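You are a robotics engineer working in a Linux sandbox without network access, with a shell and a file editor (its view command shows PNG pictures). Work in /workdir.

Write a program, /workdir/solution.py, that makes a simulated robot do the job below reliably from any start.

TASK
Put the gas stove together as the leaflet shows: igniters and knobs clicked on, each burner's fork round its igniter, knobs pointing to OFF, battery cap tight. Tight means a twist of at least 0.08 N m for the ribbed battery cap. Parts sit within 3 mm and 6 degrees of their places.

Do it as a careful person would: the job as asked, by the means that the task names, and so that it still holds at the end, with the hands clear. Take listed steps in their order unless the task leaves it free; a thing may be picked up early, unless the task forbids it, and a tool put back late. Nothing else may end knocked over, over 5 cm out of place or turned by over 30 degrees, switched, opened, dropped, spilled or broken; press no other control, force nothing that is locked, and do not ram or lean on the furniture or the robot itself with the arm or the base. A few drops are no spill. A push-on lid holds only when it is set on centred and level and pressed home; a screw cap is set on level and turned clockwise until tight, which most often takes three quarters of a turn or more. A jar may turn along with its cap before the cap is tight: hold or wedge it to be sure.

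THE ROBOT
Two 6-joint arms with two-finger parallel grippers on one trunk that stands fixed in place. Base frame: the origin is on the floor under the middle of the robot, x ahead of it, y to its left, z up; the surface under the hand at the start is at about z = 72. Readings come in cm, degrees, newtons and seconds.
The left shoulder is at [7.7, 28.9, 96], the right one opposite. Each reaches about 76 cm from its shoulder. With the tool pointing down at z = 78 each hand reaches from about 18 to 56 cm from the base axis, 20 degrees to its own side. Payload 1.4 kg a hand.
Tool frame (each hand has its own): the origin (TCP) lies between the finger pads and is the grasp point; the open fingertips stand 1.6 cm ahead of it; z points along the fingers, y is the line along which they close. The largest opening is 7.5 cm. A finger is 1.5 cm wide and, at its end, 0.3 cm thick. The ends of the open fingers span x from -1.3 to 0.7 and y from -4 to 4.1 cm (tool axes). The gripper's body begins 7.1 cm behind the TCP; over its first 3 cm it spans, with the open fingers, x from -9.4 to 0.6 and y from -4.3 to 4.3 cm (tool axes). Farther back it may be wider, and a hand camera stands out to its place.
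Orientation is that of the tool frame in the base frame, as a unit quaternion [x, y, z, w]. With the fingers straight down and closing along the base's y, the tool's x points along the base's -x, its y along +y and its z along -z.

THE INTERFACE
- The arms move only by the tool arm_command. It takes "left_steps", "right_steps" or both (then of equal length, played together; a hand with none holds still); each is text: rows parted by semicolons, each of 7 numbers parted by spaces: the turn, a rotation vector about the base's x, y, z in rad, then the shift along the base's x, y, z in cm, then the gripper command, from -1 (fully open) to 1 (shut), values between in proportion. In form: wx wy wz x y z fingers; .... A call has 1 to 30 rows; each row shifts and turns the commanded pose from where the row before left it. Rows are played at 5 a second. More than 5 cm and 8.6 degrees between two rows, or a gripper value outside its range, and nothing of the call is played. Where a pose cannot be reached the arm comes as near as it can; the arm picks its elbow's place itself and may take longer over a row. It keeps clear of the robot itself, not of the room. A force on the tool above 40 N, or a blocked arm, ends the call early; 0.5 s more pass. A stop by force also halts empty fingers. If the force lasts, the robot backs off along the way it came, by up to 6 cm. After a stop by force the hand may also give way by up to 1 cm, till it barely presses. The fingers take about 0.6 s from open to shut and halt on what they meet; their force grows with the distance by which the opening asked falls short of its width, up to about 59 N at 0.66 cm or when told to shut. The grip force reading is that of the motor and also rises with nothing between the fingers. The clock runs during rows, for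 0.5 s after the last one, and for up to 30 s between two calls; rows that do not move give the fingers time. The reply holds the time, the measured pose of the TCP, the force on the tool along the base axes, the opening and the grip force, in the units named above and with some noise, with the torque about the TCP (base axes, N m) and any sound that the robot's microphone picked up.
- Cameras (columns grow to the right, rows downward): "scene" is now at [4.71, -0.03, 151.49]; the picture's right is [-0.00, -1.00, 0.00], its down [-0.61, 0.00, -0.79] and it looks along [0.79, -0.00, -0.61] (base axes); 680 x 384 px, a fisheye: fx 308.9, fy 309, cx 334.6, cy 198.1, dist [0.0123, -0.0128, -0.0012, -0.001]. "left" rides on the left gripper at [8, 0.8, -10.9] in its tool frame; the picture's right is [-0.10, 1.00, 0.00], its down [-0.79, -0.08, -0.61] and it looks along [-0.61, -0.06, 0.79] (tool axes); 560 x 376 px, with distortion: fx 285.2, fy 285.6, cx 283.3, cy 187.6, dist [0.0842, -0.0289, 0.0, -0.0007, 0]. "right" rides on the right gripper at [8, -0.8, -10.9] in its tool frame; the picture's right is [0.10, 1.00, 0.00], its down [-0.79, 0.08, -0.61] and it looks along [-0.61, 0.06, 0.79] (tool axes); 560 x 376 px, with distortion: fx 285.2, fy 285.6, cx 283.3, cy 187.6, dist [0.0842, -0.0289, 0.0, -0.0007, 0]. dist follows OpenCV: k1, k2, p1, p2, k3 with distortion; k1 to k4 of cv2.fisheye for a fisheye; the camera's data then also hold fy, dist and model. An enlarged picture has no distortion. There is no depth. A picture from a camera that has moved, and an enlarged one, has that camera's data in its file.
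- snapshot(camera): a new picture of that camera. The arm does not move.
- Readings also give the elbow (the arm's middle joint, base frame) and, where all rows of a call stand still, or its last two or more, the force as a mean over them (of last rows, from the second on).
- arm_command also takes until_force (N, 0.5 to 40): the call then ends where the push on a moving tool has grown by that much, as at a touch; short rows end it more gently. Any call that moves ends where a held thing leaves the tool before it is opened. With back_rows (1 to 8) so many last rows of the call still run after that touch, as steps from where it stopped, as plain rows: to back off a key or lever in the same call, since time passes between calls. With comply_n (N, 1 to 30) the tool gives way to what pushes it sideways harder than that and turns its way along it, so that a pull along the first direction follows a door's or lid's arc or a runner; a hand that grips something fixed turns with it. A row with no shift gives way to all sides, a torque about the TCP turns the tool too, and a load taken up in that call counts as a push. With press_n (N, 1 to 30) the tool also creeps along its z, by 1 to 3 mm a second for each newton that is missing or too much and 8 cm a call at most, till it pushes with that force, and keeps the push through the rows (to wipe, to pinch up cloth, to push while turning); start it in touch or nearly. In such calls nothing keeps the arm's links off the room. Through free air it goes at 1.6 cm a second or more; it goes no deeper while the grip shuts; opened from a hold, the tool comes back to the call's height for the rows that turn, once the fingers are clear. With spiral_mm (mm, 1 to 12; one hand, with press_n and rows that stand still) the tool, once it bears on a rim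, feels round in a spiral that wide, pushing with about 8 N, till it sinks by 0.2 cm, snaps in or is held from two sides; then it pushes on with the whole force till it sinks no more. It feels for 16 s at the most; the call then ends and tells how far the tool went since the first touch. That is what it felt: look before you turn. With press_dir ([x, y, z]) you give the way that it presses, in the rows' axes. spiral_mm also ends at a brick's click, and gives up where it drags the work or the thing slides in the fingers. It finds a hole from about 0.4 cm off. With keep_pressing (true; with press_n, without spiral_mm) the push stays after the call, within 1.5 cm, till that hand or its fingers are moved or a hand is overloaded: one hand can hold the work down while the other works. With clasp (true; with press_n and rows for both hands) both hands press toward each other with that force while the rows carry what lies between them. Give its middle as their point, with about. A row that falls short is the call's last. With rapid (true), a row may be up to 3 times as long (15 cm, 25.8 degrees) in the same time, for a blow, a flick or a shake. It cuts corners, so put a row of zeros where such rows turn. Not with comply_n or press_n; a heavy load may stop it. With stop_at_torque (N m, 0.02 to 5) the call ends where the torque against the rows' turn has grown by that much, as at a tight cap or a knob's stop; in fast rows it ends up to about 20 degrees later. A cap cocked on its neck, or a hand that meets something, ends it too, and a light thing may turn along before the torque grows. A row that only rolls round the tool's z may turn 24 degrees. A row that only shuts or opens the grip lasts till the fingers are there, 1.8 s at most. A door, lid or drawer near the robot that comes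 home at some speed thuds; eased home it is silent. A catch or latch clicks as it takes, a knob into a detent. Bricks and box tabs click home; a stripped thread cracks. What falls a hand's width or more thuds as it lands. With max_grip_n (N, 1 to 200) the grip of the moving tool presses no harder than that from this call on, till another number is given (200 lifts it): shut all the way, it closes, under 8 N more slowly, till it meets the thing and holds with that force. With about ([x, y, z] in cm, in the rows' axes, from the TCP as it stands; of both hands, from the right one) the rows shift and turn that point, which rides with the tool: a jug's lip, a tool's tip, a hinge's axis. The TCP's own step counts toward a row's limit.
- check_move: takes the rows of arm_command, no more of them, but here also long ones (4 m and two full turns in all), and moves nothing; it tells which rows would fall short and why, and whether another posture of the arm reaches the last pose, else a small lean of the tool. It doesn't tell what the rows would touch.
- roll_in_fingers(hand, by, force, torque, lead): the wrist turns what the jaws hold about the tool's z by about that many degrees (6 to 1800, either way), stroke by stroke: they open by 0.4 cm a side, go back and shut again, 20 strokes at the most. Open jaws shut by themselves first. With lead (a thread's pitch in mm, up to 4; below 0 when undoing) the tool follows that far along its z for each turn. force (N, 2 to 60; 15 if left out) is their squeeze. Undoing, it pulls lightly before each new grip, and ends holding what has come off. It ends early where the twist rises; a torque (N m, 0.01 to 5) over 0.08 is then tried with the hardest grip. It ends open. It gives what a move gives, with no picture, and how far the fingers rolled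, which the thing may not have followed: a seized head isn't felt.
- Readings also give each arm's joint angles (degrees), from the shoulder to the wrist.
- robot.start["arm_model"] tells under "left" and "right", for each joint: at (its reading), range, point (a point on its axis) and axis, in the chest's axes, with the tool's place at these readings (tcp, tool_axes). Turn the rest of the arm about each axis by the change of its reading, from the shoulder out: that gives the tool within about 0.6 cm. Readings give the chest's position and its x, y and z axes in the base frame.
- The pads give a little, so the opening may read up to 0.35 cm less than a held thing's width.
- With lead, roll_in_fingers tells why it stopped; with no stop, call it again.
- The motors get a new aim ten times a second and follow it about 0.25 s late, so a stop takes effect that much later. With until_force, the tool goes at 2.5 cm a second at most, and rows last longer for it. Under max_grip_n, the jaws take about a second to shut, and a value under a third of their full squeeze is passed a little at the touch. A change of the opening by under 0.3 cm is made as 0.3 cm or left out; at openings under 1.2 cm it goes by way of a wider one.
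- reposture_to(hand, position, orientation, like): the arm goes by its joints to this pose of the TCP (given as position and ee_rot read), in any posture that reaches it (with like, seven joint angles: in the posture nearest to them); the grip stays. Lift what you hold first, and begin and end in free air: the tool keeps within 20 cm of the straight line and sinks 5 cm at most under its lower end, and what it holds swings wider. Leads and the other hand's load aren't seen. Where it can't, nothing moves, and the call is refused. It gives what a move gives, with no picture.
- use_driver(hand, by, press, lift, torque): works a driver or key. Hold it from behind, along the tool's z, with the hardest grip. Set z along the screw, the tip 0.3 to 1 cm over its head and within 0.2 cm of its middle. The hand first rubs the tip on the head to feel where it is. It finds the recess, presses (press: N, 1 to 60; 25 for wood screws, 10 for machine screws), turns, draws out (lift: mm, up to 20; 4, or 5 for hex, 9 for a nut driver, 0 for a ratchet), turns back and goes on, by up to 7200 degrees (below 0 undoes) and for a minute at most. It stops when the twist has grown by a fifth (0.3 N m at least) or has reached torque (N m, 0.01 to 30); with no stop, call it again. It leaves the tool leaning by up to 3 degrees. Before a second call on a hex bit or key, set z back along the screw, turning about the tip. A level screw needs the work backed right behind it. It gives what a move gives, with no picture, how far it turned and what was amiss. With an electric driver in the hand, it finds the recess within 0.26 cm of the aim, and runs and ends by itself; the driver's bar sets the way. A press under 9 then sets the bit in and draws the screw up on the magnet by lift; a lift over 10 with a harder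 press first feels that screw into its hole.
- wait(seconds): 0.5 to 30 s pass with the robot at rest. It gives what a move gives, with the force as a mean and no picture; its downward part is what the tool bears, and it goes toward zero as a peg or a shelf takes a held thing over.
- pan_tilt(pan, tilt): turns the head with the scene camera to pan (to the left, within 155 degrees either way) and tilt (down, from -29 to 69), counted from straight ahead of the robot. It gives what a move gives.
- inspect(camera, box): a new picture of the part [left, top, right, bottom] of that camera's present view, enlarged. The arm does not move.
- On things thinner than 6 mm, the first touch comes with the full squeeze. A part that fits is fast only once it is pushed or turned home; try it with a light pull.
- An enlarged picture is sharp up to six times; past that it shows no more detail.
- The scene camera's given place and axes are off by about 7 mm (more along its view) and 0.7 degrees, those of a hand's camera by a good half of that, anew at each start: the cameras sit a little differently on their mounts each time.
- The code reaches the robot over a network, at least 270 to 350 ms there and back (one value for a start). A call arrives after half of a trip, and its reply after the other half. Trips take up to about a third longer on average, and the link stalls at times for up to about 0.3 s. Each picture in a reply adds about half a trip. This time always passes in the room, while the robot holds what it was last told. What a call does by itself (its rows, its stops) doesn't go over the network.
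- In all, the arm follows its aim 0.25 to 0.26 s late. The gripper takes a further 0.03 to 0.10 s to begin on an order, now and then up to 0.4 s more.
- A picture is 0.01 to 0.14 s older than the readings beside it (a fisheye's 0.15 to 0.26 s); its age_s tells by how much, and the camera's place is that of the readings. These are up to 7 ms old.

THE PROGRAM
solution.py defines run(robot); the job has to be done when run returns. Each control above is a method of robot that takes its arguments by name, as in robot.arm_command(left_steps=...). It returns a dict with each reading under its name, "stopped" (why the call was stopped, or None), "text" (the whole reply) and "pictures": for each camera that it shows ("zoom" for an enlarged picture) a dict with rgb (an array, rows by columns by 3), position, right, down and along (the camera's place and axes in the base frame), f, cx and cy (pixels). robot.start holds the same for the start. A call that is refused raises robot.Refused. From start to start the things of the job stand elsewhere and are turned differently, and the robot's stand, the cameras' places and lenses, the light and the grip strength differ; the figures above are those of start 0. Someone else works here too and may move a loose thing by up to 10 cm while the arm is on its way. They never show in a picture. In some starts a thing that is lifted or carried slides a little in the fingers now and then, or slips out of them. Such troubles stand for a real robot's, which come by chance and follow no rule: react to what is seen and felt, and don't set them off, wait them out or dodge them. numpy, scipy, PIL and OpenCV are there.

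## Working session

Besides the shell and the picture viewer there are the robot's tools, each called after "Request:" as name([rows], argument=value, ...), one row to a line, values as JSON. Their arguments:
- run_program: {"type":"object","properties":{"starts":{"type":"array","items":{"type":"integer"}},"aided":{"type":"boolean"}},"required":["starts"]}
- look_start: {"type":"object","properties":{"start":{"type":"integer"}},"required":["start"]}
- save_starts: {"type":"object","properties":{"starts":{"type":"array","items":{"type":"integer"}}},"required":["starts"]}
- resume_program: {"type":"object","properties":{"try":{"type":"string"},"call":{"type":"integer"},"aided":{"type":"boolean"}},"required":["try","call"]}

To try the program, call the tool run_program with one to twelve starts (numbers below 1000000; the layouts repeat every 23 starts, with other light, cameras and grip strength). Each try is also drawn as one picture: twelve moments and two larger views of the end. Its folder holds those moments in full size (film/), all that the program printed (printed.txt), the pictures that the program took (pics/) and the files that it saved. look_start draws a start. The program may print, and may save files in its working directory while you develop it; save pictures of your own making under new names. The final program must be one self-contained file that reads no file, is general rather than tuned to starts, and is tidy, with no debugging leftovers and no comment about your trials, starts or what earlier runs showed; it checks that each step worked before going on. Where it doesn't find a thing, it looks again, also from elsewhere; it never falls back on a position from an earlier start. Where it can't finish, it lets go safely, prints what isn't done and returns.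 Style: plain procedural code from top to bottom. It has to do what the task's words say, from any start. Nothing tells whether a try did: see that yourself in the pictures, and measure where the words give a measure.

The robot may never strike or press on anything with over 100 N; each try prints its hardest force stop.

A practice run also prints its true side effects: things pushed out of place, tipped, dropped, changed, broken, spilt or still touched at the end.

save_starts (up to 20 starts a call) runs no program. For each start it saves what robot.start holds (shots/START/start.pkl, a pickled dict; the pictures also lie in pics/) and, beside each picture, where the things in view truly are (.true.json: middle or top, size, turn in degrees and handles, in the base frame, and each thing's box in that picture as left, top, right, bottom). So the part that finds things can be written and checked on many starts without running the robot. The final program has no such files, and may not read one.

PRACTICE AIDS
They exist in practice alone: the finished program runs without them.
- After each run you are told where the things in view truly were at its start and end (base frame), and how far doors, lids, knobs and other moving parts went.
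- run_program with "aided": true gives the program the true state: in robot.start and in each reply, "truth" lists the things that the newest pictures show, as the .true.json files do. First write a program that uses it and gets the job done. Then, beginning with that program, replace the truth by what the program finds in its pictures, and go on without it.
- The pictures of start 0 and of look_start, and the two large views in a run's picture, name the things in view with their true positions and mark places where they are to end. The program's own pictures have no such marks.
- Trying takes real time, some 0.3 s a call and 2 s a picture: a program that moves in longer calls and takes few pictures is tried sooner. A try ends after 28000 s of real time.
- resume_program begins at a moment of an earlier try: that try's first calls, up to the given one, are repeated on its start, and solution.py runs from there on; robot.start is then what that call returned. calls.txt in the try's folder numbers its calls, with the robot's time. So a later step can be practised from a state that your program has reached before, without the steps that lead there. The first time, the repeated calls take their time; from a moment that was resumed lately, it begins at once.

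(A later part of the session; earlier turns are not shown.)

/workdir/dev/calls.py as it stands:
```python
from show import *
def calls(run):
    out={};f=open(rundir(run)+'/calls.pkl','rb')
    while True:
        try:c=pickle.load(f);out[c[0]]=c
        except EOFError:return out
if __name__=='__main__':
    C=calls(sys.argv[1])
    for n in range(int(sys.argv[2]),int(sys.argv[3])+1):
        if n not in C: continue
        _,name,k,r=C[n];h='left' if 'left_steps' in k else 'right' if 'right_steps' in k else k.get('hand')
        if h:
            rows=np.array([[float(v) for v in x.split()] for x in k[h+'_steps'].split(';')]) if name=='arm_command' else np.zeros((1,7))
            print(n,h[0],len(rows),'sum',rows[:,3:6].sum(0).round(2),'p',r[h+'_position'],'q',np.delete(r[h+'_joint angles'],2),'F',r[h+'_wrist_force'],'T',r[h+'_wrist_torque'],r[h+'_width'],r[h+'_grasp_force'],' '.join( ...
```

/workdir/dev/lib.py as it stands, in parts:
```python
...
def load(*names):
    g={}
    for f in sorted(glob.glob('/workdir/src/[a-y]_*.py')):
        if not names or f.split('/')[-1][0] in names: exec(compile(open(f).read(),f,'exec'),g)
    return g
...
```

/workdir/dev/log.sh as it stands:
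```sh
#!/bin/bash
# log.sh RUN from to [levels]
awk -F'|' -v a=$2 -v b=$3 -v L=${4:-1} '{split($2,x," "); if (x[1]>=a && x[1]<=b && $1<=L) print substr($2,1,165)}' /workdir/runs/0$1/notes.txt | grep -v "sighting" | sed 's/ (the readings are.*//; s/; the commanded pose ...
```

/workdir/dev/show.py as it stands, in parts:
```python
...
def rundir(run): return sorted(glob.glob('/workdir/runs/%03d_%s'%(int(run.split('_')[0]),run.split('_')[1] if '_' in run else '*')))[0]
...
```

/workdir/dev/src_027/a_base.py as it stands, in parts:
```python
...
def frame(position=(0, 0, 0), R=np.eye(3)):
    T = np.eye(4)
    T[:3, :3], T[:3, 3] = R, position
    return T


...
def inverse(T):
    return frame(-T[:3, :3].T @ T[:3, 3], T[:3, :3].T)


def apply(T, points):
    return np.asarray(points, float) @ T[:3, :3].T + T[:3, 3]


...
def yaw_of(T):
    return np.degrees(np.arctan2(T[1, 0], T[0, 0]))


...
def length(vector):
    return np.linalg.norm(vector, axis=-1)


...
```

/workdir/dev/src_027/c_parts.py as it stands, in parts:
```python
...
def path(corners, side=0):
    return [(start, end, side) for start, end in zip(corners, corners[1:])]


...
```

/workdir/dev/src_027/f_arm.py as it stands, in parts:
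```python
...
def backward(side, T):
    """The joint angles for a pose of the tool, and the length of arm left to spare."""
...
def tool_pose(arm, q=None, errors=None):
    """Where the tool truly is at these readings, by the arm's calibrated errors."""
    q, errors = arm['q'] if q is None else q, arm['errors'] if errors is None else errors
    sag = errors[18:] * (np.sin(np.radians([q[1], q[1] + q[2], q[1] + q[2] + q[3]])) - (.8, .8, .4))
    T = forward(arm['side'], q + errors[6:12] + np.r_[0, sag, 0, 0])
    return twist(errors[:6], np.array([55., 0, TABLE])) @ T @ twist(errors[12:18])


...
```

```bash
cd /workdir/dev; python calls.py 27_start2 336 339 | cut -c1-400; python calls.py 27_start4 402 405 | cut -c1-400; python - <<'E'
from calls import *
import os
for d in sorted(glob.glob('/workdir/runs/02[1-7]_*')):
    run=os.path.basename(d)
    if not os.path.exists(d+'/calls.pkl'): continue
    C=calls(run[1:]);known={};out=[]
    for n,(_,name,k,r) in C.items():
        t=r.get('truth') or []
        t=t['things'] if isinstance(t,dict) else t
        for x in t:
            c=np.array(x['centre']);K=known.setdefault(x['name'],[])
            hands=min(np.linalg.norm(np.array(r[h+'_position'])-c) for h in('left','right')) if 'left_position' in r else 99
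            if c[2]-x['size'][2]/2<73.2 and not any(np.linalg.norm(c-p)<1.5 for p in K):
                if len(K)>=(1 if any(w in x['name'] for w in('large','small','stove','battery')) else 2): out.append((n,x['name'],c.round(1).tolist(),[p.round(1).tolist()[:2] for p in K]))
                K.append(c)
    print(run,len(C))
    if 'start10' not in run:
        for o in out: print('   ',o)
E
```

```text
336 l 1 sum [0. 0. 0.] p [55.81, -11.0, 74.27] q [ 44.2  78.4  41.   20.  115.   25.6] F [-1.8, 1.5, 4.4] T [-0.06, 0.08, -0.02] 4.4 25.8 stops so far: 5, the hardest at 40 N
337 l 2 sum [0. 0. 0.] p [55.81, -11.0, 74.27] q [ 44.2  78.4  41.   20.  115.   25.6] F [-2.2, 1.2, 4.0] T [-0.03, 0.08, -0.03] 4.4 26.2 stops so far: 5, the hardest at 40 N
338 l 5 sum [ 1.44 -1.33  8.11] p [56.07, -11.23, 77.58] q [ 44.2  74.9  40.9  22.7 115.1  25.5] F [0.4, 0.3, 0.5] T [0.01, 0.0, -0.02] 1.02 0.2 stops so far: 5, the hardest at 40 N stopped in row 5 (left hand): the held thing left the tool; the commanded pose is now the measured one
402 l 1 sum [0. 0. 0.] p [37.69, 32.29, 73.12] q [ -4.9  28.7 152.9 -40.8  88.8   1.2] F [-5.5, 0.2, 13.6] T [-0.02, 0.06, -0.02] 5.78 21.5 
403 l 2 sum [0. 0. 0.] p [37.7, 32.29, 73.12] q [ -4.9  28.7 152.9 -40.8  88.8   1.2] F [-4.4, 0.1, 13.7] T [-0.06, 0.08, -0.07] 5.78 21.0 
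404 l 6 sum [2.31 0.08 5.4 ] p [38.25, 32.33, 76.72] q [ -4.9  18.3 152.9 -32.   88.7   1.2] F [-0.6, 0.8, 0.4] T [0.0, 0.02, 0.0] 3.82 0.1 stopped in row 6 (left hand): the held thing left the tool; the commanded pose is now the measured one
021_start0 226
021_start1 196
021_start3 145
021_start8 139
022_start0 464
022_start1 321
022_start3 355
022_start7 321
023_start0 304
023_start1 269
023_start3 141
023_start7 196
024_start0 277
024_start1 455
    (53, 'drip ring', [41.9, -38.8, 73.1], [[39.9, 48.6], [42.9, -40.2]])
    (62, 'drip ring', [41.7, -42.4, 72.9], [[39.9, 48.6], [42.9, -40.2], [41.9, -38.8]])
024_start3 328
    (132, 'small burner head', [58.4, -25.9, 74.5], [[60.2, -28.1]])
024_start7 285
    (55, 'drip ring', [38.1, -33.2, 73.4], [[44.4, 49.8], [38.6, -34.8]])
025_start3 192
026_start3 207
027_start10 3003
027_start2 918
    (338, 'small burner head', [57.3, -11.4, 73.4], [[55.5, -10.5]])
    (349, 'black stove knob', [63.1, -12.8, 73.3], [[65.0, 47.9]])
    (611, 'black stove knob', [41.9, 49.3, 74.1], [[65.0, 47.9], [63.1, -12.8]])
    (703, 'black pan support', [50.0, -24.1, 74.5], [[63.5, 66.0], [55.1, -26.2]])
    (843, 'black pan support', [46.0, 53.4, 75.3], [[63.5, 66.0], [55.1, -26.2], [50.0, -24.1]])
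    (878, 'black pan support', [49.2, -23.0, 75.6], [[63.5, 66.0], [55.1, -26.2], [50.0, -24.1], [46.0, 53.4]])
    (880, 'black pan support', [48.0, -21.4, 75.5], [[63.5, 66.0], [55.1, -26.2], [50.0, -24.1], [46.0, 53.4], [49.2, -23.0]])
027_start4 915
    (451, 'small burner cap', [50.3, -20.9, 73.5], [[36.0, -27.6]])
027_start5 838
    (564, 'black pan support', [63.2, -37.0, 74.4], [[65.0, 50.9], [61.7, -37.1]])
    (602, 'black pan support', [49.1, -36.0, 74.6], [[65.0, 50.9], [61.7, -37.1], [63.2, -37.0]])
```

```bash
cd /workdir/dev; cat > /tmp/a.py <<'E'
from calls import *
g=load();globals().update({k:v for k,v in g.items() if k[0]!='_'})
C=calls('27_start5');job=pickle.load(open(rundir('27_start5')+'/state0486.pkl','rb'));arm=job['arms']['right']
print([k for k in C[58][3]], C[58][3].get('heard'))
for t in job['things']: print(t['kind'],t['pose'][:3,3].round(1),round(yaw_of(t['pose'])))
for n in (491,494,495,508,562,566,567,612):
    r=C[n][3];T=frame(r['right_position'],Rotation.from_quat(r['right_ee_rot']).as_matrix());q=backward(-1,T)[0];T=tool_pose(arm,q)
    cam=apply(T,[arm['mount'][:3,3],arm['mount'][:3,3]+(-1,0,-2.5),(-4.4,0,-10),(0,0,0)])
    S=[t for t in job['things'] if t['kind']=='pan support' and t['pose'][1,3]<0][0]['pose']
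    print(n,'cam',cam[0].round(1),cam[1].round(1),'tcp',cam[3].round(1),'rel support r',length((cam-S[:3,3])[:,:2]).round(1),'stove frame',apply(inverse(job['stove']),cam[:2]).round(1).tolist(),r['right_wrist_force'],r['right_wrist_torque'])
for n in (490,552,564):
    t=C[n][3]['truth'];t=t['things'] if isinstance(t,dict) else t
    print(n,[(x['name'],x['centre'],x.get('turn') or x.get('yaw')) for x in t if 'support' in x['name'] or 'knob' in x['name']])
E
python /tmp/a.py 2>&1 || PYTHONPATH=. python /tmp/a.py; ls ../runs/027_start5/film | head -20
```

```text
Traceback (most recent call last):
  File "/tmp/a.py", line 1, in <module>
    from calls import *
ModuleNotFoundError: No module named 'calls'
00_0s.png
01_62s.png
02_127s.png
03_184s.png
04_267s.png
05_424s.png
06_582s.png
07_892s.png
08_1041s.png
09_1180s.png
10_1453s.png
11_1618s.pngTraceback (most recent call last):
  File "/tmp/a.py", line 1, in <module>
    from calls import *
  File "/workdir/dev/calls.py", line 1, in <module>
    from show import *
  File "/workdir/dev/show.py", line 2, in <module>
    from lib import *
  File "/workdir/dev/lib.py", line 7, in <module>
    import cv2,numpy as np
ModuleNotFoundError: No module named 'cv2'
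```

```bash
cd /workdir/dev; echo $PYTHONPATH; python - < /tmp/a.py
```

```text
['stopped', 'text', 'clock', 'left_position', 'left_ee_rot', 'left_wrist_force', 'left_wrist_torque', 'left_width', 'left_grasp_force', 'left_joint angles', 'left_elbow', 'right_position', 'right_ee_rot', 'right_wrist_force', 'right_wrist_torque', 'right_width', 'right_grasp_force', 'right_joint angles', 'right_elbow', "left joints allow a turn about the tool's z of", 'chest position', 'chest axes', 'head pan, tilt', 'heard', 'truth'] snap
pan support [64.9 50.4 72. ] 9
rack [43.9 -1.5 72. ] 87
pan support [ 61.1 -37.4  72. ] 25
knob [ 70.  -23.8  72. ] -20
battery cap [ 76. -36.  72.] 0
491 cam [ 57.7 -29.5  77.6] [ 56.7 -29.9  80.1] tcp [ 69.9 -23.9  75.5] rel support r [ 8.6  8.6 12.8 16.1] stove frame [[33.0, -3.3, 5.6], [33.4, -4.3, 8.1]] [-11.2, 1.4, 4.3] [-0.17, 0.29, -0.24]
494 cam [ 58.1 -29.4  77.8] [ 57.  -29.8  80.2] tcp [ 70.4 -24.1  75.9] rel support r [ 8.5  8.6 12.9 16.2] stove frame [[32.9, -2.9, 5.8], [33.3, -4.0, 8.2]] [-2.6, -0.1, -0.6] [-0.03, -0.1, -0.02]
495 cam [ 57.8 -29.5  77.6] [ 56.7 -29.9  80. ] tcp [ 70.1 -24.1  75.4] rel support r [ 8.6  8.7 12.8 16. ] stove frame [[32.9, -3.2, 5.6], [33.3, -4.3, 8.0]] [-7.5, 0.1, 9.7] [-0.47, 0.89, 0.0]
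508 cam [ 56.7 -27.8  75.7] [ 55.7 -28.1  78.2] tcp [ 69.5 -23.8  73.3] rel support r [10.6 10.7 13.2 15.9] stove frame [[31.2, -4.3, 3.7], [31.5, -5.3, 6.2]] [-5.6, -1.5, 5.1] [-0.1, -0.03, -0.04]
562 cam [ 62.  -35.1  78.2] [ 60.3 -34.9  80.3] tcp [ 75.5 -36.1  79.5] rel support r [ 2.5  2.6  8.  14.4] stove frame [[38.6, 1.0, 6.2], [38.4, -0.7, 8.3]] [-13.2, -0.5, 11.0] [0.17, 1.45, 0.18]
566 cam [ 62.5 -35.1  78.5] [ 60.7 -35.1  80.5] tcp [ 75.9 -35.6  80.2] rel support r [ 2.6  2.4  8.2 14.9] stove frame [[38.6, 1.4, 6.5], [38.5, -0.3, 8.5]] [4.9, 0.3, -1.0] [0.03, 0.19, -0.03]
567 cam [ 62.3 -35.2  78.3] [ 60.6 -35.1  80.3] tcp [ 75.8 -35.7  79.9] rel support r [ 2.5  2.3  8.2 14.8] stove frame [[38.7, 1.3, 6.3], [38.6, -0.4, 8.3]] [-10.3, 1.2, 13.5] [0.08, 1.89, 0.01]
612 cam [ 61.4 -34.9  73.9] [ 59.7 -34.8  76. ] tcp [ 74.9 -35.6  74.9] rel support r [ 2.5  2.9  7.7 13.9] stove frame [[38.4, 0.4, 1.9], [38.3, -1.3, 4.0]] [-3.6, -0.3, 2.5] [-0.01, -0.08, 0.0]
490 [('black pan support', [65.0, 50.9, 74.4], -81.0), ('chrome knob bezel', [53.1, 13.8, 78.6], -114.0), ('black pan support', [61.7, -37.1, 74.4], -95.0), ('chrome knob bezel', [53.2, -6.2, 78.6], -108.0)]
552 [('black pan support', [65.0, 50.9, 74.4], -81.0), ('chrome knob bezel', [53.1, 13.8, 78.6], -114.0), ('black pan support', [61.5, -37.1, 74.4], -93.0), ('chrome knob bezel', [53.2, -6.2, 78.6], -108.0)]
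564 [('black pan support', [65.0, 50.9, 74.4], -81.0), ('chrome knob bezel', [53.1, 13.8, 78.6], -114.0), ('black pan support', [63.2, -37.0, 74.4], -93.0), ('chrome knob bezel', [53.2, -6.2, 78.6], -108.0)]
```

```bash
cd /workdir; python - <<'E'
import re,glob,collections,numpy as np
S=collections.defaultdict(list);Th=collections.defaultdict(list);St=[];Gl=[]
for f in sorted(glob.glob('runs/02[2-7]_*/notes.txt')):
    if 'start10' in f: continue
    for l in open(f):
        m=re.match(r'1\|(\d+) seated (.*) ([\d.]+) \[(.*?)\]',l)
        if m:
            v=np.array(eval('['+m[4]+']'));S[m[2]].append((float(m[3]),round(np.hypot(*v[:2]),1),round(float(np.hypot(*v[3:5])),2),v[5],f[5:15]+':'+m[1]))
        m=re.match(r'1\|(\d+) thing (.*?) ([\d.]+) \[(.*?)\] (\S+)',l)
        if m: Th[m[2]].append((float(m[3]),float(m[5])))
        m=re.match(r'1\|(\d+) stove ([\d.]+) ',l)
        if m: St.append(float(m[2]))
for k,v in S.items():
    print(k,len(v),'share',sorted(x[0] for x in v)[:4],'lean',sorted(float(x[1]) for x in v)[-3:],'xy',sorted(x[2] for x in v)[-3:],'z',sorted(float(x[3]) for x in v)[:2],sorted(float(x[3]) for x in v)[-3:], [x[4] for x in v if x[0]<.5 or x[2]>.2 or abs(x[3])>.2 or x[1]>4])
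for k,v in Th.items(): print(k,len(v),sorted(x[0] for x in v)[:6],'z',np.round(np.percentile([x[1] for x in v],[0,10,50,90,100]),2))
print(sorted(St)[:20],len(St))
E
```

```text
battery 9 share [0.69, 0.77, 0.78, 0.81] lean [0.7, 0.7, 3.1] xy [0.08, 0.08, 0.17] z [0.0, 0.04] [0.06, 0.09, 0.28] ['027_start2:600']
knob 8 share [0.73, 0.74, 0.75, 0.79] lean [0.7, 0.8, 1.0] xy [0.03, 0.03, 0.04] z [-0.02, 0.0] [0.01, 0.01, 0.03] []
battery cap 39 share [0.54, 0.55, 0.55, 0.56] lean [1.9, 1.9, 2.1] xy [0.06, 0.06, 0.07] z [0.03, 0.04] [0.57, 0.6, 0.61] ['022_start0:307', '022_start0:316', '022_start0:326', '022_start0:336', '022_start0:345', '022_start0:354', '022_start0:363', '022_start1:159', '022_start1:172', '022_start1:181', '022_start1:190', '022_start1:199', '022_start1:208', '022_start1:217', '022_start1:230', '022_start1:239']
igniter 11 share [0.82, 0.86, 0.87, 0.88] lean [1.0, 1.0, 1.1] xy [0.02, 0.03, 0.03] z [-0.0, -0.0] [0.04, 0.05, 0.06] []
mixer tube 12 share [0.67, 0.7, 0.72, 0.76] lean [2.0, 2.1, 2.5] xy [0.06, 0.07, 0.08] z [-0.06, -0.06] [-0.01, -0.0, 0.01] []
drip ring 15 share [0.41, 0.45, 0.79, 0.8] lean [0.3, 1.9, 4.3] xy [0.12, 0.14, 0.15] z [-0.7, -0.42] [0.01, 0.01, 0.01] ['022_start3:171', '023_start7:121']
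large flame ring 5 share [0.39, 0.83, 0.92, 0.93] lean [0.2, 0.4, 1.6] xy [0.09, 0.12, 0.18] z [-0.03, -0.01] [0.02, 0.04, 0.93] ['022_start3:327']
large burner cap 5 share [0.81, 0.83, 0.84, 0.87] lean [0.4, 1.0, 1.2] xy [0.12, 0.15, 0.19] z [-1.11, -0.06] [-0.06, -0.0, 0.12] ['022_start3:354']
small flame ring 6 share [0.28, 0.43, 0.9, 0.91] lean [0.2, 2.4, 5.6] xy [0.09, 0.14, 0.14] z [-0.69, -0.57] [0.05, 0.09, 0.11] ['022_start7:295', '027_start4:395']
small burner cap 6 share [0.77, 0.83, 0.86, 0.86] lean [1.2, 2.5, 2.6] xy [0.16, 0.17, 0.24] z [-1.08, -1.01] [-0.02, 0.0, 0.08] ['022_start7:320', '023_start0:192', '027_start4:478']
small burner head 4 share [0.74, 0.75, 0.77, 0.82] lean [0.2, 0.2, 0.3] xy [0.04, 0.06, 0.12] z [-0.02, 0.01] [0.01, 0.01, 0.03] []
bezel 8 share [0.71, 0.82, 0.82, 0.83] lean [0.2, 0.3, 0.5] xy [0.05, 0.05, 0.06] z [0.01, 0.01] [0.03, 0.04, 0.09] []
large burner head 4 share [0.77, 0.77, 0.79, 0.81] lean [0.1, 0.1, 0.2] xy [0.09, 0.09, 0.13] z [-0.03, -0.0] [-0.0, 0.01, 0.03] []
pan support 9 share [0.44, 0.82, 0.84, 0.86] lean [0.2, 0.3, 2.8] xy [0.11, 0.11, 0.23] z [-0.59, -0.09] [-0.06, -0.05, -0.04] ['024_start1:454']
battery 18 [0.75, 0.78, 0.8, 0.8, 0.81, 0.81] z [0.45 0.49 0.55 0.59 0.6 ]
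knob 37 [0.29, 0.61, 0.66, 0.68, 0.69, 0.7] z [-0.17 -0.1   0.06  6.18  6.21]
battery cap 43 [0.23, 0.3, 0.39, 0.42, 0.49, 0.53] z [-0.23 -0.1   0.17  6.17  6.25]
igniter 24 [0.74, 0.77, 0.83, 0.85, 0.87, 0.92] z [0.75 0.84 0.93 0.98 0.99]
mixer tube 24 [0.79, 0.79, 0.8, 0.81, 0.81, 0.82] z [0.17 0.33 0.44 0.54 0.6 ]
drip ring 88 [0.66, 0.67, 0.71, 0.83, 0.84, 0.86] z [-0.59 -0.11  0.47  0.68  0.75]
large burner head 10 [0.22, 0.35, 0.75, 0.76, 0.77, 0.78] z [-0.04 -0.03 -0.    0.03  0.05]
large flame ring 12 [0.84, 0.89, 0.9, 0.9, 0.91, 0.92] z [-0.16 -0.13  0.01  0.1   0.13]
large burner cap 12 [0.66, 0.68, 0.71, 0.76, 0.76, 0.76] z [-0.11 -0.08  0.08  0.2   0.26]
small burner head 42 [0.2, 0.43, 0.71, 0.76, 0.79, 0.8] z [-0.18 -0.12  0.02  6.21  6.24]
small flame ring 14 [0.74, 0.76, 0.79, 0.79, 0.8, 0.8] z [-0.4  -0.37 -0.2   0.05  0.18]
small burner cap 14 [0.54, 0.6, 0.61, 0.66, 0.68, 0.72] z [-0.33 -0.27 -0.16  0.14  0.18]
bezel 16 [0.83, 0.83, 0.84, 0.85, 0.85, 0.87] z [-0.24 -0.12 -0.03  0.08  0.11]
pan support 28 [0.44, 0.46, 0.54, 0.71, 0.8, 0.84] z [-0.29 -0.22  0.02  0.25  0.29]
[0.53, 0.56, 0.58, 0.61, 0.65, 0.65, 0.65, 0.66, 0.67, 0.67, 0.67, 0.68, 0.68, 0.68, 0.69, 0.69, 0.69, 0.69, 0.7, 0.7] 436
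```

```bash
cd /workdir; dev/log.sh 27_start5 620 790 1 | grep -v "regrip" | cut -c1-150; dev/log.sh 27_start4 745 866 1 | grep "stroke\|STOP\|seated" | cut -c1-150;  dev/log.sh 27_start2 719 826 1 | grep "stroke\|STOP\|seated\|plan" | cut -c1-150; cd dev; python calls.py 27_start2 874 879 | cut -c1-300
```

```text
620 ==  fetched t 1956
620 plan battery cap False 36.86 right 35.00
622 thing battery cap 0.75 [-0.2,-0.25,0.,0.18,0.14,-0.01] 6.19
624 thing battery cap 0.68 [-0.05,-0.04,0.,-0.02,0.03,-0.02] 6.17
626 down [0.08,0.65,0.06,0.07,0.02,0.52] [-0.9,-1.9,2.1]
628 gripped 2.92 [0.41,-0.69,-0.22,0.1,0.,0.28] gap 0.29
631 held 0.75 [-0.14,0.19,0.1,0.03,0.01,-0.]
631 held 0.72 [-0.12,0.28,0.11,0.03,0.01,-0.01]
631 held 0.74 [-0.3,0.24,0.13,0.04,0.01,-0.02]
632 stove 0.87 [0.,-0.03,0.11,-0.12,0.19,-0.03]
636    aimed off [0.38,-0.02,3.36] turn [-0.69,-1.31,-0.4] F [-0.,-1.,-0.] w 2.90 
638 stove 0.78 [-0.08,0.03,0.1,-0.11,0.13,-0.04]
638    entered off [-0.39,0.03,0.76] turn [-0.75,1.42,-0.27] F [-1.,-1.,3.] w 2.92 
639 stove 0.76 [-0.09,0.05,0.09,-0.11,0.12,-0.03]
640    aimed off [0.1,0.05,1.] turn [-0.72,0.27,-0.31] F [3.,2.,-1.] w 2.92 
642 stove 0.86 [-0.13,0.1,0.16,-0.14,0.15,-0.06]
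642    entered off [0.1,-0.02,0.61] turn [-0.9,0.42,-0.4] F [-1.,-2.,5.] w 2.90 
643 stroke 0 5 False lag [-0.13,-0.27,0.07,0.03,-0.07,0.04] [-0.05,-0.01,0.06] [-6.3,-8.,0.8] 2.90
651 stroke 1 10 False lag [-0.08,-0.63,-0.16,0.19,-0.12,0.21] [-0.07,-0.01,0.09] [-6.8,-7.3,2.] 2.90
660 stroke 2 10 False lag [-0.39,-0.36,0.11,0.07,-0.1,0.16] [-0.11,0.08,0.05] [-7.3,-7.,1.] 2.92
668 stroke 3 10 False lag [-0.03,-0.37,-0.26,0.17,-0.08,-0.28] [-0.03,0.03,0.1] [-5.8,-7.6,-0.5] 2.92
676 stroke 4 10 False lag [-0.18,-0.51,-0.19,0.14,-0.07,0.07] [-0.04,0.02,0.09] [-6.1,-7.1,0.9] 2.90
685 stroke 5 10 False lag [-0.28,-0.37,0.14,0.08,-0.1,0.11] [-0.11,0.03,0.09] [-7.1,-7.5,0.7] 2.92
694 stroke 6 10 False lag [-0.13,-0.37,0.07,-0.02,-0.08,0.05] [0.01,0.02,0.1] [-7.,-7.7,1.] 2.95
703 stroke 7 10 False lag [-0.09,-0.14,-0.4,-0.12,-0.09,-0.29] [-0.03,0.06,0.09] [-6.6,-7.5,0.4] 2.90
712 stroke 8 10 False lag [-0.26,-0.11,0.15,-0.17,-0.05,-0.32] [0.,-0.06,0.12] [-6.8,-8.3,0.1] 2.95
720 stroke 9 10 False lag [-0.04,-0.48,-0.26,0.02,-0.1,-0.07] [-0.08,0.03,0.09] [-6.8,-7.,0.8] 2.92
728 stroke 10 10 False lag [0.02,-0.27,-0.,-0.09,-0.06,-0.53] [-0.09,0.08,0.08] [-5.9,-6.7,0.3] 2.90
736 stroke 11 10 False lag [-0.41,-0.7,-0.26,-0.01,-0.08,-0.24] [-0.12,0.03,0.05] [-6.2,-8.1,0.9] 2.95
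745 stroke 12 10 False lag [-0.17,0.34,-0.43,-0.22,-0.05,-0.95] [-0.05,0.01,0.06] [-6.,-8.3,-0.2] 2.92
754 stroke 13 10 False lag [-0.2,0.22,0.04,-0.26,-0.05,-0.88] [0.08,0.08,0.24] [-4.7,-6.7,-0.4] 2.92
763 STOP stopped in row 13 (right hand): the held thing left the tool
763 stroke 14 10 False lag [-2.01,3.69,0.51,-2.36,-0.23,-0.96] [0.03,-0.1,-0.02] [-0.8,-1.3,0.7] 0.05
771 STOP stopped in row 3 (right hand): the torque grew by the amount asked
771 stroke 15 10 True lag [-0.38,-0.73,75.76,0.21,0.03,0.32] [0.03,0.06,-0.26] [-8.4,-4.,-2.2] 2.95
782 STOP stopped in row 3 (right hand): the torque grew by the amount asked
787 stove 0.94 [0.15,0.17,-0.05,-0.03,0.07,0.06]
788 seated battery cap 0.81 [0.02,0.29,0.6,-0.02,0.01,0.05]
788    truth TRUE-EST z 0.90 tilt 0
788 ==  18 pan support -1 t 2695
788 plan pan support False 61.50 left 35.00
769 stroke 0 8 False lag [-0.3,-0.16,0.39,0.07,-0.01,0.07] [-0.01,0.09,0.08] [-8.6,3.6,2.4] 2.88
776 stroke 1 13 False lag [-0.14,0.04,0.6,0.04,0.18,-0.3] [0.,0.26,0.09] [-8.5,2.7,0.7] 2.98
784 STOP stopped in row 15 (left hand): the torque grew by the amount asked
784 stroke 2 13 True lag [-0.24,0.03,1.02,0.05,0.14,-0.38] [0.08,0.35,-0.04] [1.7,0.1,-0.6] 2.92
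793 stroke 3 13 False lag [-0.44,0.12,0.08,0.05,0.02,-0.28] [0.01,0.06,0.07] [-8.3,3.4,-0.8] 2.96
801 stroke 4 13 False lag [-0.71,-0.13,0.13,0.06,-0.17,0.26] [0.04,0.2,0.05] [-8.,2.2,1.] 2.92
811 stroke 5 13 False lag [-0.14,0.14,0.17,0.07,0.13,-0.21] [0.04,0.11,0.1] [-8.6,2.7,1.3] 2.95
819 stroke 6 13 False lag [0.03,-0.01,0.28,0.07,0.1,-0.18] [0.02,0.05,0.07] [-8.5,2.4,0.7] 2.94
828 stroke 7 13 False lag [-0.3,0.13,0.17,0.05,0.13,-0.34] [-0.03,0.19,0.1] [-9.,3.4,0.3] 2.94
837 stroke 8 13 False lag [-0.46,-0.03,0.2,0.07,0.04,-0.19] [0.04,0.23,0.13] [-8.5,2.7,0.8] 2.95
843 stroke 9 13 False lag [-0.72,-0.1,0.29,0.09,-0.13,0.18] [0.02,0.14,0.1] [-8.4,1.9,1.5] 2.90
850 STOP stopped in row 12 (left hand): the torque grew by the amount asked
850 stroke 10 13 True lag [-0.5,0.65,25.99,0.06,-0.05,-0.02] [0.02,0.03,-0.23] [7.1,-3.,3.3] 2.94
860 STOP stopped in row 8 (left hand): the torque grew by the amount asked
866 seated battery cap 0.87 [0.41,-0.63,-0.03,0.06,-0.01,0.05]
719 plan battery cap False 4.98 left 0.00
749 stroke 0 10 False lag [-0.04,0.12,0.22,-0.19,-0.21,0.1] [-0.02,-0.08,0.09] [2.7,-0.5,-0.1] 2.91
756 STOP stopped in row 21 (left hand): the torque grew by the amount asked
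756 stroke 1 20 True lag [0.87,0.09,21.02,-0.27,0.2,0.17] [-0.1,0.15,-0.05] [-2.8,2.5,0.8] 2.88
766 stroke 2 20 False lag [0.61,-0.25,1.33,-0.15,0.08,0.17] [0.,-0.26,0.2] [4.3,-1.9,1.2] 2.91
774 STOP stopped in row 16 (left hand): the torque grew by the amount asked
774 stroke 3 20 True lag [0.85,-0.33,53.6,-0.2,0.16,0.17] [-0.16,0.17,-0.14] [-2.,1.6,-0.1] 2.88
783 stroke 4 20 False lag [0.55,0.16,1.18,-0.16,0.02,0.17] [-0.07,-0.37,0.12] [4.4,-1.3,1.9] 2.94
791 stroke 5 20 False lag [0.77,-0.25,1.,-0.16,0.12,0.17] [-0.09,-0.24,0.14] [5.1,-2.1,0.7] 2.91
800 stroke 6 20 False lag [0.86,-0.,0.6,-0.18,0.12,0.16] [0.02,-0.2,0.13] [4.2,-2.8,0.8] 2.88
808 STOP stopped in row 18 (left hand): the torque grew by the amount asked
808 stroke 7 20 True lag [1.1,0.24,43.29,-0.36,0.25,0.18] [-0.05,0.09,-0.2] [-7.3,3.5,-2.9] 2.91
818 STOP stopped in row 4 (left hand): the torque grew by the amount asked
824 seated battery cap 0.80 [1.11,0.29,0.14,-0.01,0.04,0.03]
824 plan pan support False 79.68 left 45.00
874 l 4 sum [-1.11  0.78 -3.42] p [47.25, -22.26, 78.17] q [53.  75.5 38.8 19.7 96.6  6.1] F [-3.7, 4.7, 0.9] T [-0.05, -0.04, 0.0] 2.76 0.1 stops so far: 5, the hardest at 40 N
875 l 1 sum [0. 0. 0.] p [47.24, -22.27, 78.17] q [53.  75.5 38.8 19.7 96.6  6.1] F [-1.0, 1.1, 2.7] T [0.21, 0.14, 0.11] 0.59 50.5 stops so far: 5, the hardest at 40 N
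876 l 2 sum [0. 0. 0.] p [47.24, -22.27, 78.17] q [53.  75.5 38.8 19.7 96.6  6.1] F [-1.1, 0.2, 3.4] T [0.15, 0.06, 0.12] 0.59 51.1 stops so far: 5, the hardest at 40 N
877 l 6 sum [ 1.97 -2.34 11.57] p [46.71, -21.43, 79.75] q [52.9 74.  36.6 26.4 96.6  6.1] F [0.6, -0.1, -1.9] T [0.04, 0.07, 0.01] 0.59 51.2 stops so far: 6, the hardest at 40 N stopped in row 6 (left hand): the arm was blocked; the commanded pose is now the measured one
879 l 3 sum [0. 0. 4.] p [46.12, -20.58, 80.65] q [52.9 74.  33.  33.3 96.5  6. ] F [-4.5, 6.4, -4.0] T [0.05, 0.03, 0.0] 0.59 51.3 stops so far: 6, the hardest at 40 N
```

```bash
cd /workdir; grep -h HEARD runs/*/notes.txt | sed 's/.*HEARD//' | sort | uniq -c; python - <<'E'
import cv2,glob,numpy as np
fs=sorted(glob.glob('/workdir/runs/027_start5/film/*.png'));ims=[cv2.imread(f) for f in fs];print([i.shape for i in ims][:2])
ims=[cv2.resize(i,(690,int(690*i.shape[0]/i.shape[1]))) for i in (ims[3],ims[6],ims[8],ims[9])]
cv2.imwrite('/tmp/m.png',np.vstack([np.hstack(ims[:2]),np.hstack(ims[2:])]))
E
```

```text
      2  heard: pop
     26  heard: snap
[(400, 640, 3), (400, 640, 3)]
```

View /tmp/m.png

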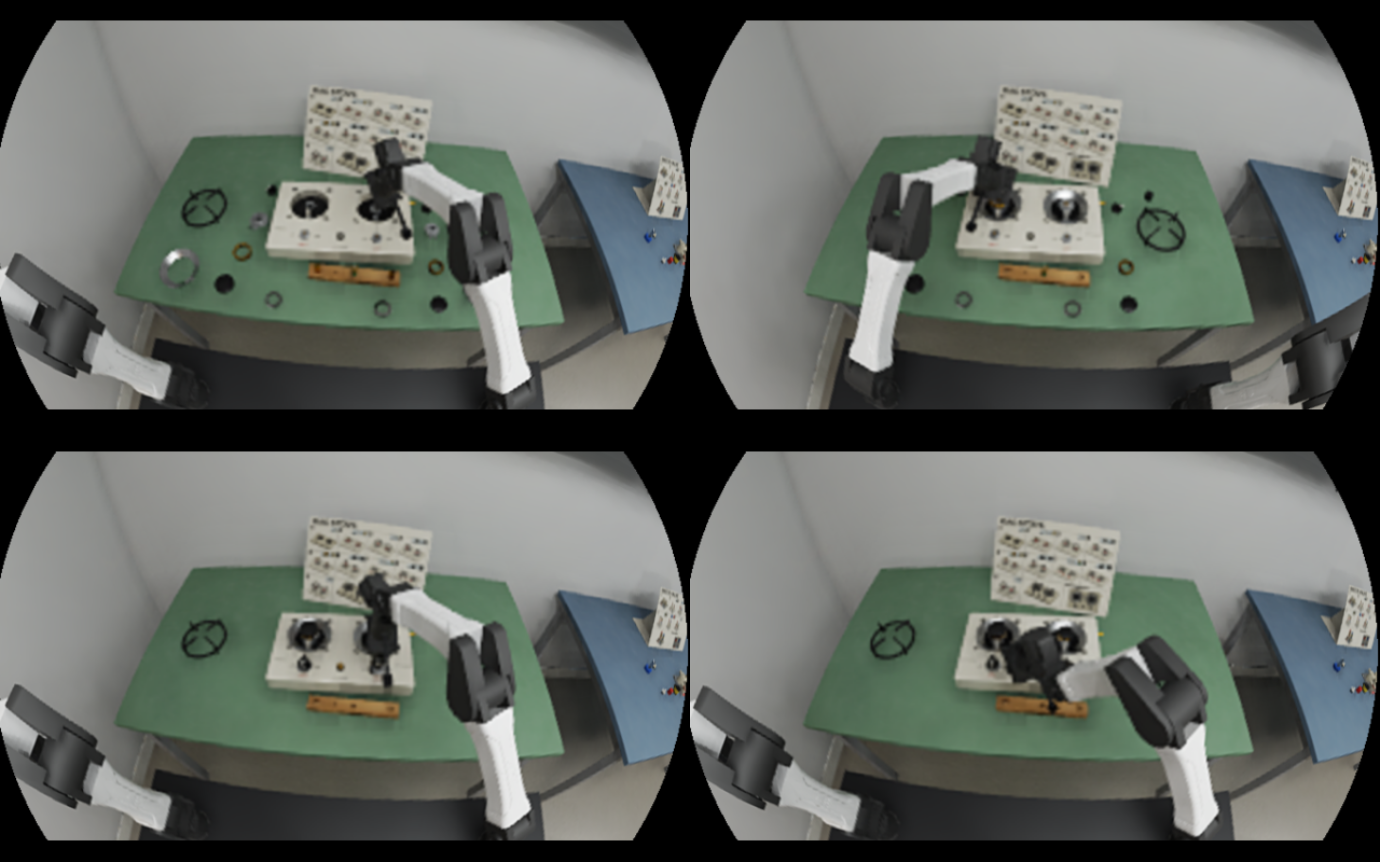

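```bash
cd /workdir; cat dev/ed.py; cat dev/dry.py; cat dev/mklay.py
```

```text
def sub(name,old,new,count=1):
    import glob
    f=glob.glob('/workdir/src/%s_*.py'%name)[0] if len(name)==1 else name;s=open(f).read()
    assert old in s,('NOT FOUND',name,old[:60]);open(f,'w').write(s.replace(old,new,count))
def between(name,a,b,new):
    import glob
    f=glob.glob('/workdir/src/%s_*.py'%name)[0] if len(name)==1 else name;s=open(f).read()
    i=s.index(a);j=s.index(b,i+1) if b else len(s);open(f,'w').write(s[:i]+new+s[j:])
from lib import *
g=load();exec(open('/workdir/src/z_run.py').read(),g);globals().update({k:v for k,v in g.items() if not k.startswith('__')})
g['note']=lambda *a,level=0:0
L=pickle.load(open('layouts.pkl','rb'))
st=pickle.load(open('/workdir/runs/024_start0/'+sorted(f.split('/')[-1] for f in glob.glob('/workdir/runs/024_start0/state*'))[0],'rb'))
for s in map(int,sys.argv[1].split(',')):
    S,th=L[s];job=dict(stove=S,things=list(th),seated=[],arms={n:dict(a,errors=a['errors']*0) for n,a in st['arms'].items()});out=[];t=time.time();job['outline']=outline_of(job)
    for n,(kind,side) in enumerate(steps()):
        seat=seat_of(kind,side);goal=S@seat;txt=f'{n}:'
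        for at in range(5):
            try: p=next_move(job,kind,goal,at<2)
            except Setback: txt+='X';break
            arm,G,end,x=p['arm'],p['grasp'],S@p['end'],p['thing'];a,b=backward(arm['side'],x['pose']@G),backward(arm['side'],end@G)
            txt+=('' if x['kind']==kind else x['kind'][:3]+' ')+f"{arm['name'][0]}{180-lean_of(G):.0f}/{p['cost']:.0f}"+(f"(sp{a[1]:.1f})" if a[1]<1.2 else '')
            job['things']=[y for y in job['things'] if y is not x]
            if not p['fetch']: break
            txt+='@%.0f,%.0f,%.0f>'%tuple((inverse(S)@end)[:3,3]);job['things'].append(dict(kind=x['kind'],pose=end))
        job['seated'].append((kind,seat));out.append(txt)
    print(s,round(time.time()-t),'stove %.0f,%.0f'%tuple(S[:2,3]),' '.join(out),flush=True)
from lib import *
import makers
g=load('a','b','c','d','e');globals().update({k:v for k,v in g.items() if not k.startswith('__')})
g['note']=lambda *a,level=0:0
out={}
for s in (0,1,2,3,4,5,6,7,8,10):
    ps,S,L=makers.survey_pics(s);w=read_picture(rawpic(f'011_start{s}',4));m,T=find_stove(w);T2,q,_=fit_pose(ps[1],SHAPES['stove'],T,spread(.8,.8,3,1.2,1.2,1))
    S=upright([*T2[:2,3],72],yaw_of(T2));E=S@inverse(T2)
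    for p in ps:p['pose']=E@p['pose']
    th=find_things(ps,ON_TABLE,table_grid(S[:3,3],70,.45))
    for rack in [t['pose'] for t in th if t['kind']=='rack']: th+=[dict(kind=k,pose=rack@frame((x,0,z))) for k,x,z in IN_RACK]
    out[s]=(S,th);pickle.dump(out,open('layouts.pkl','wb'))
```

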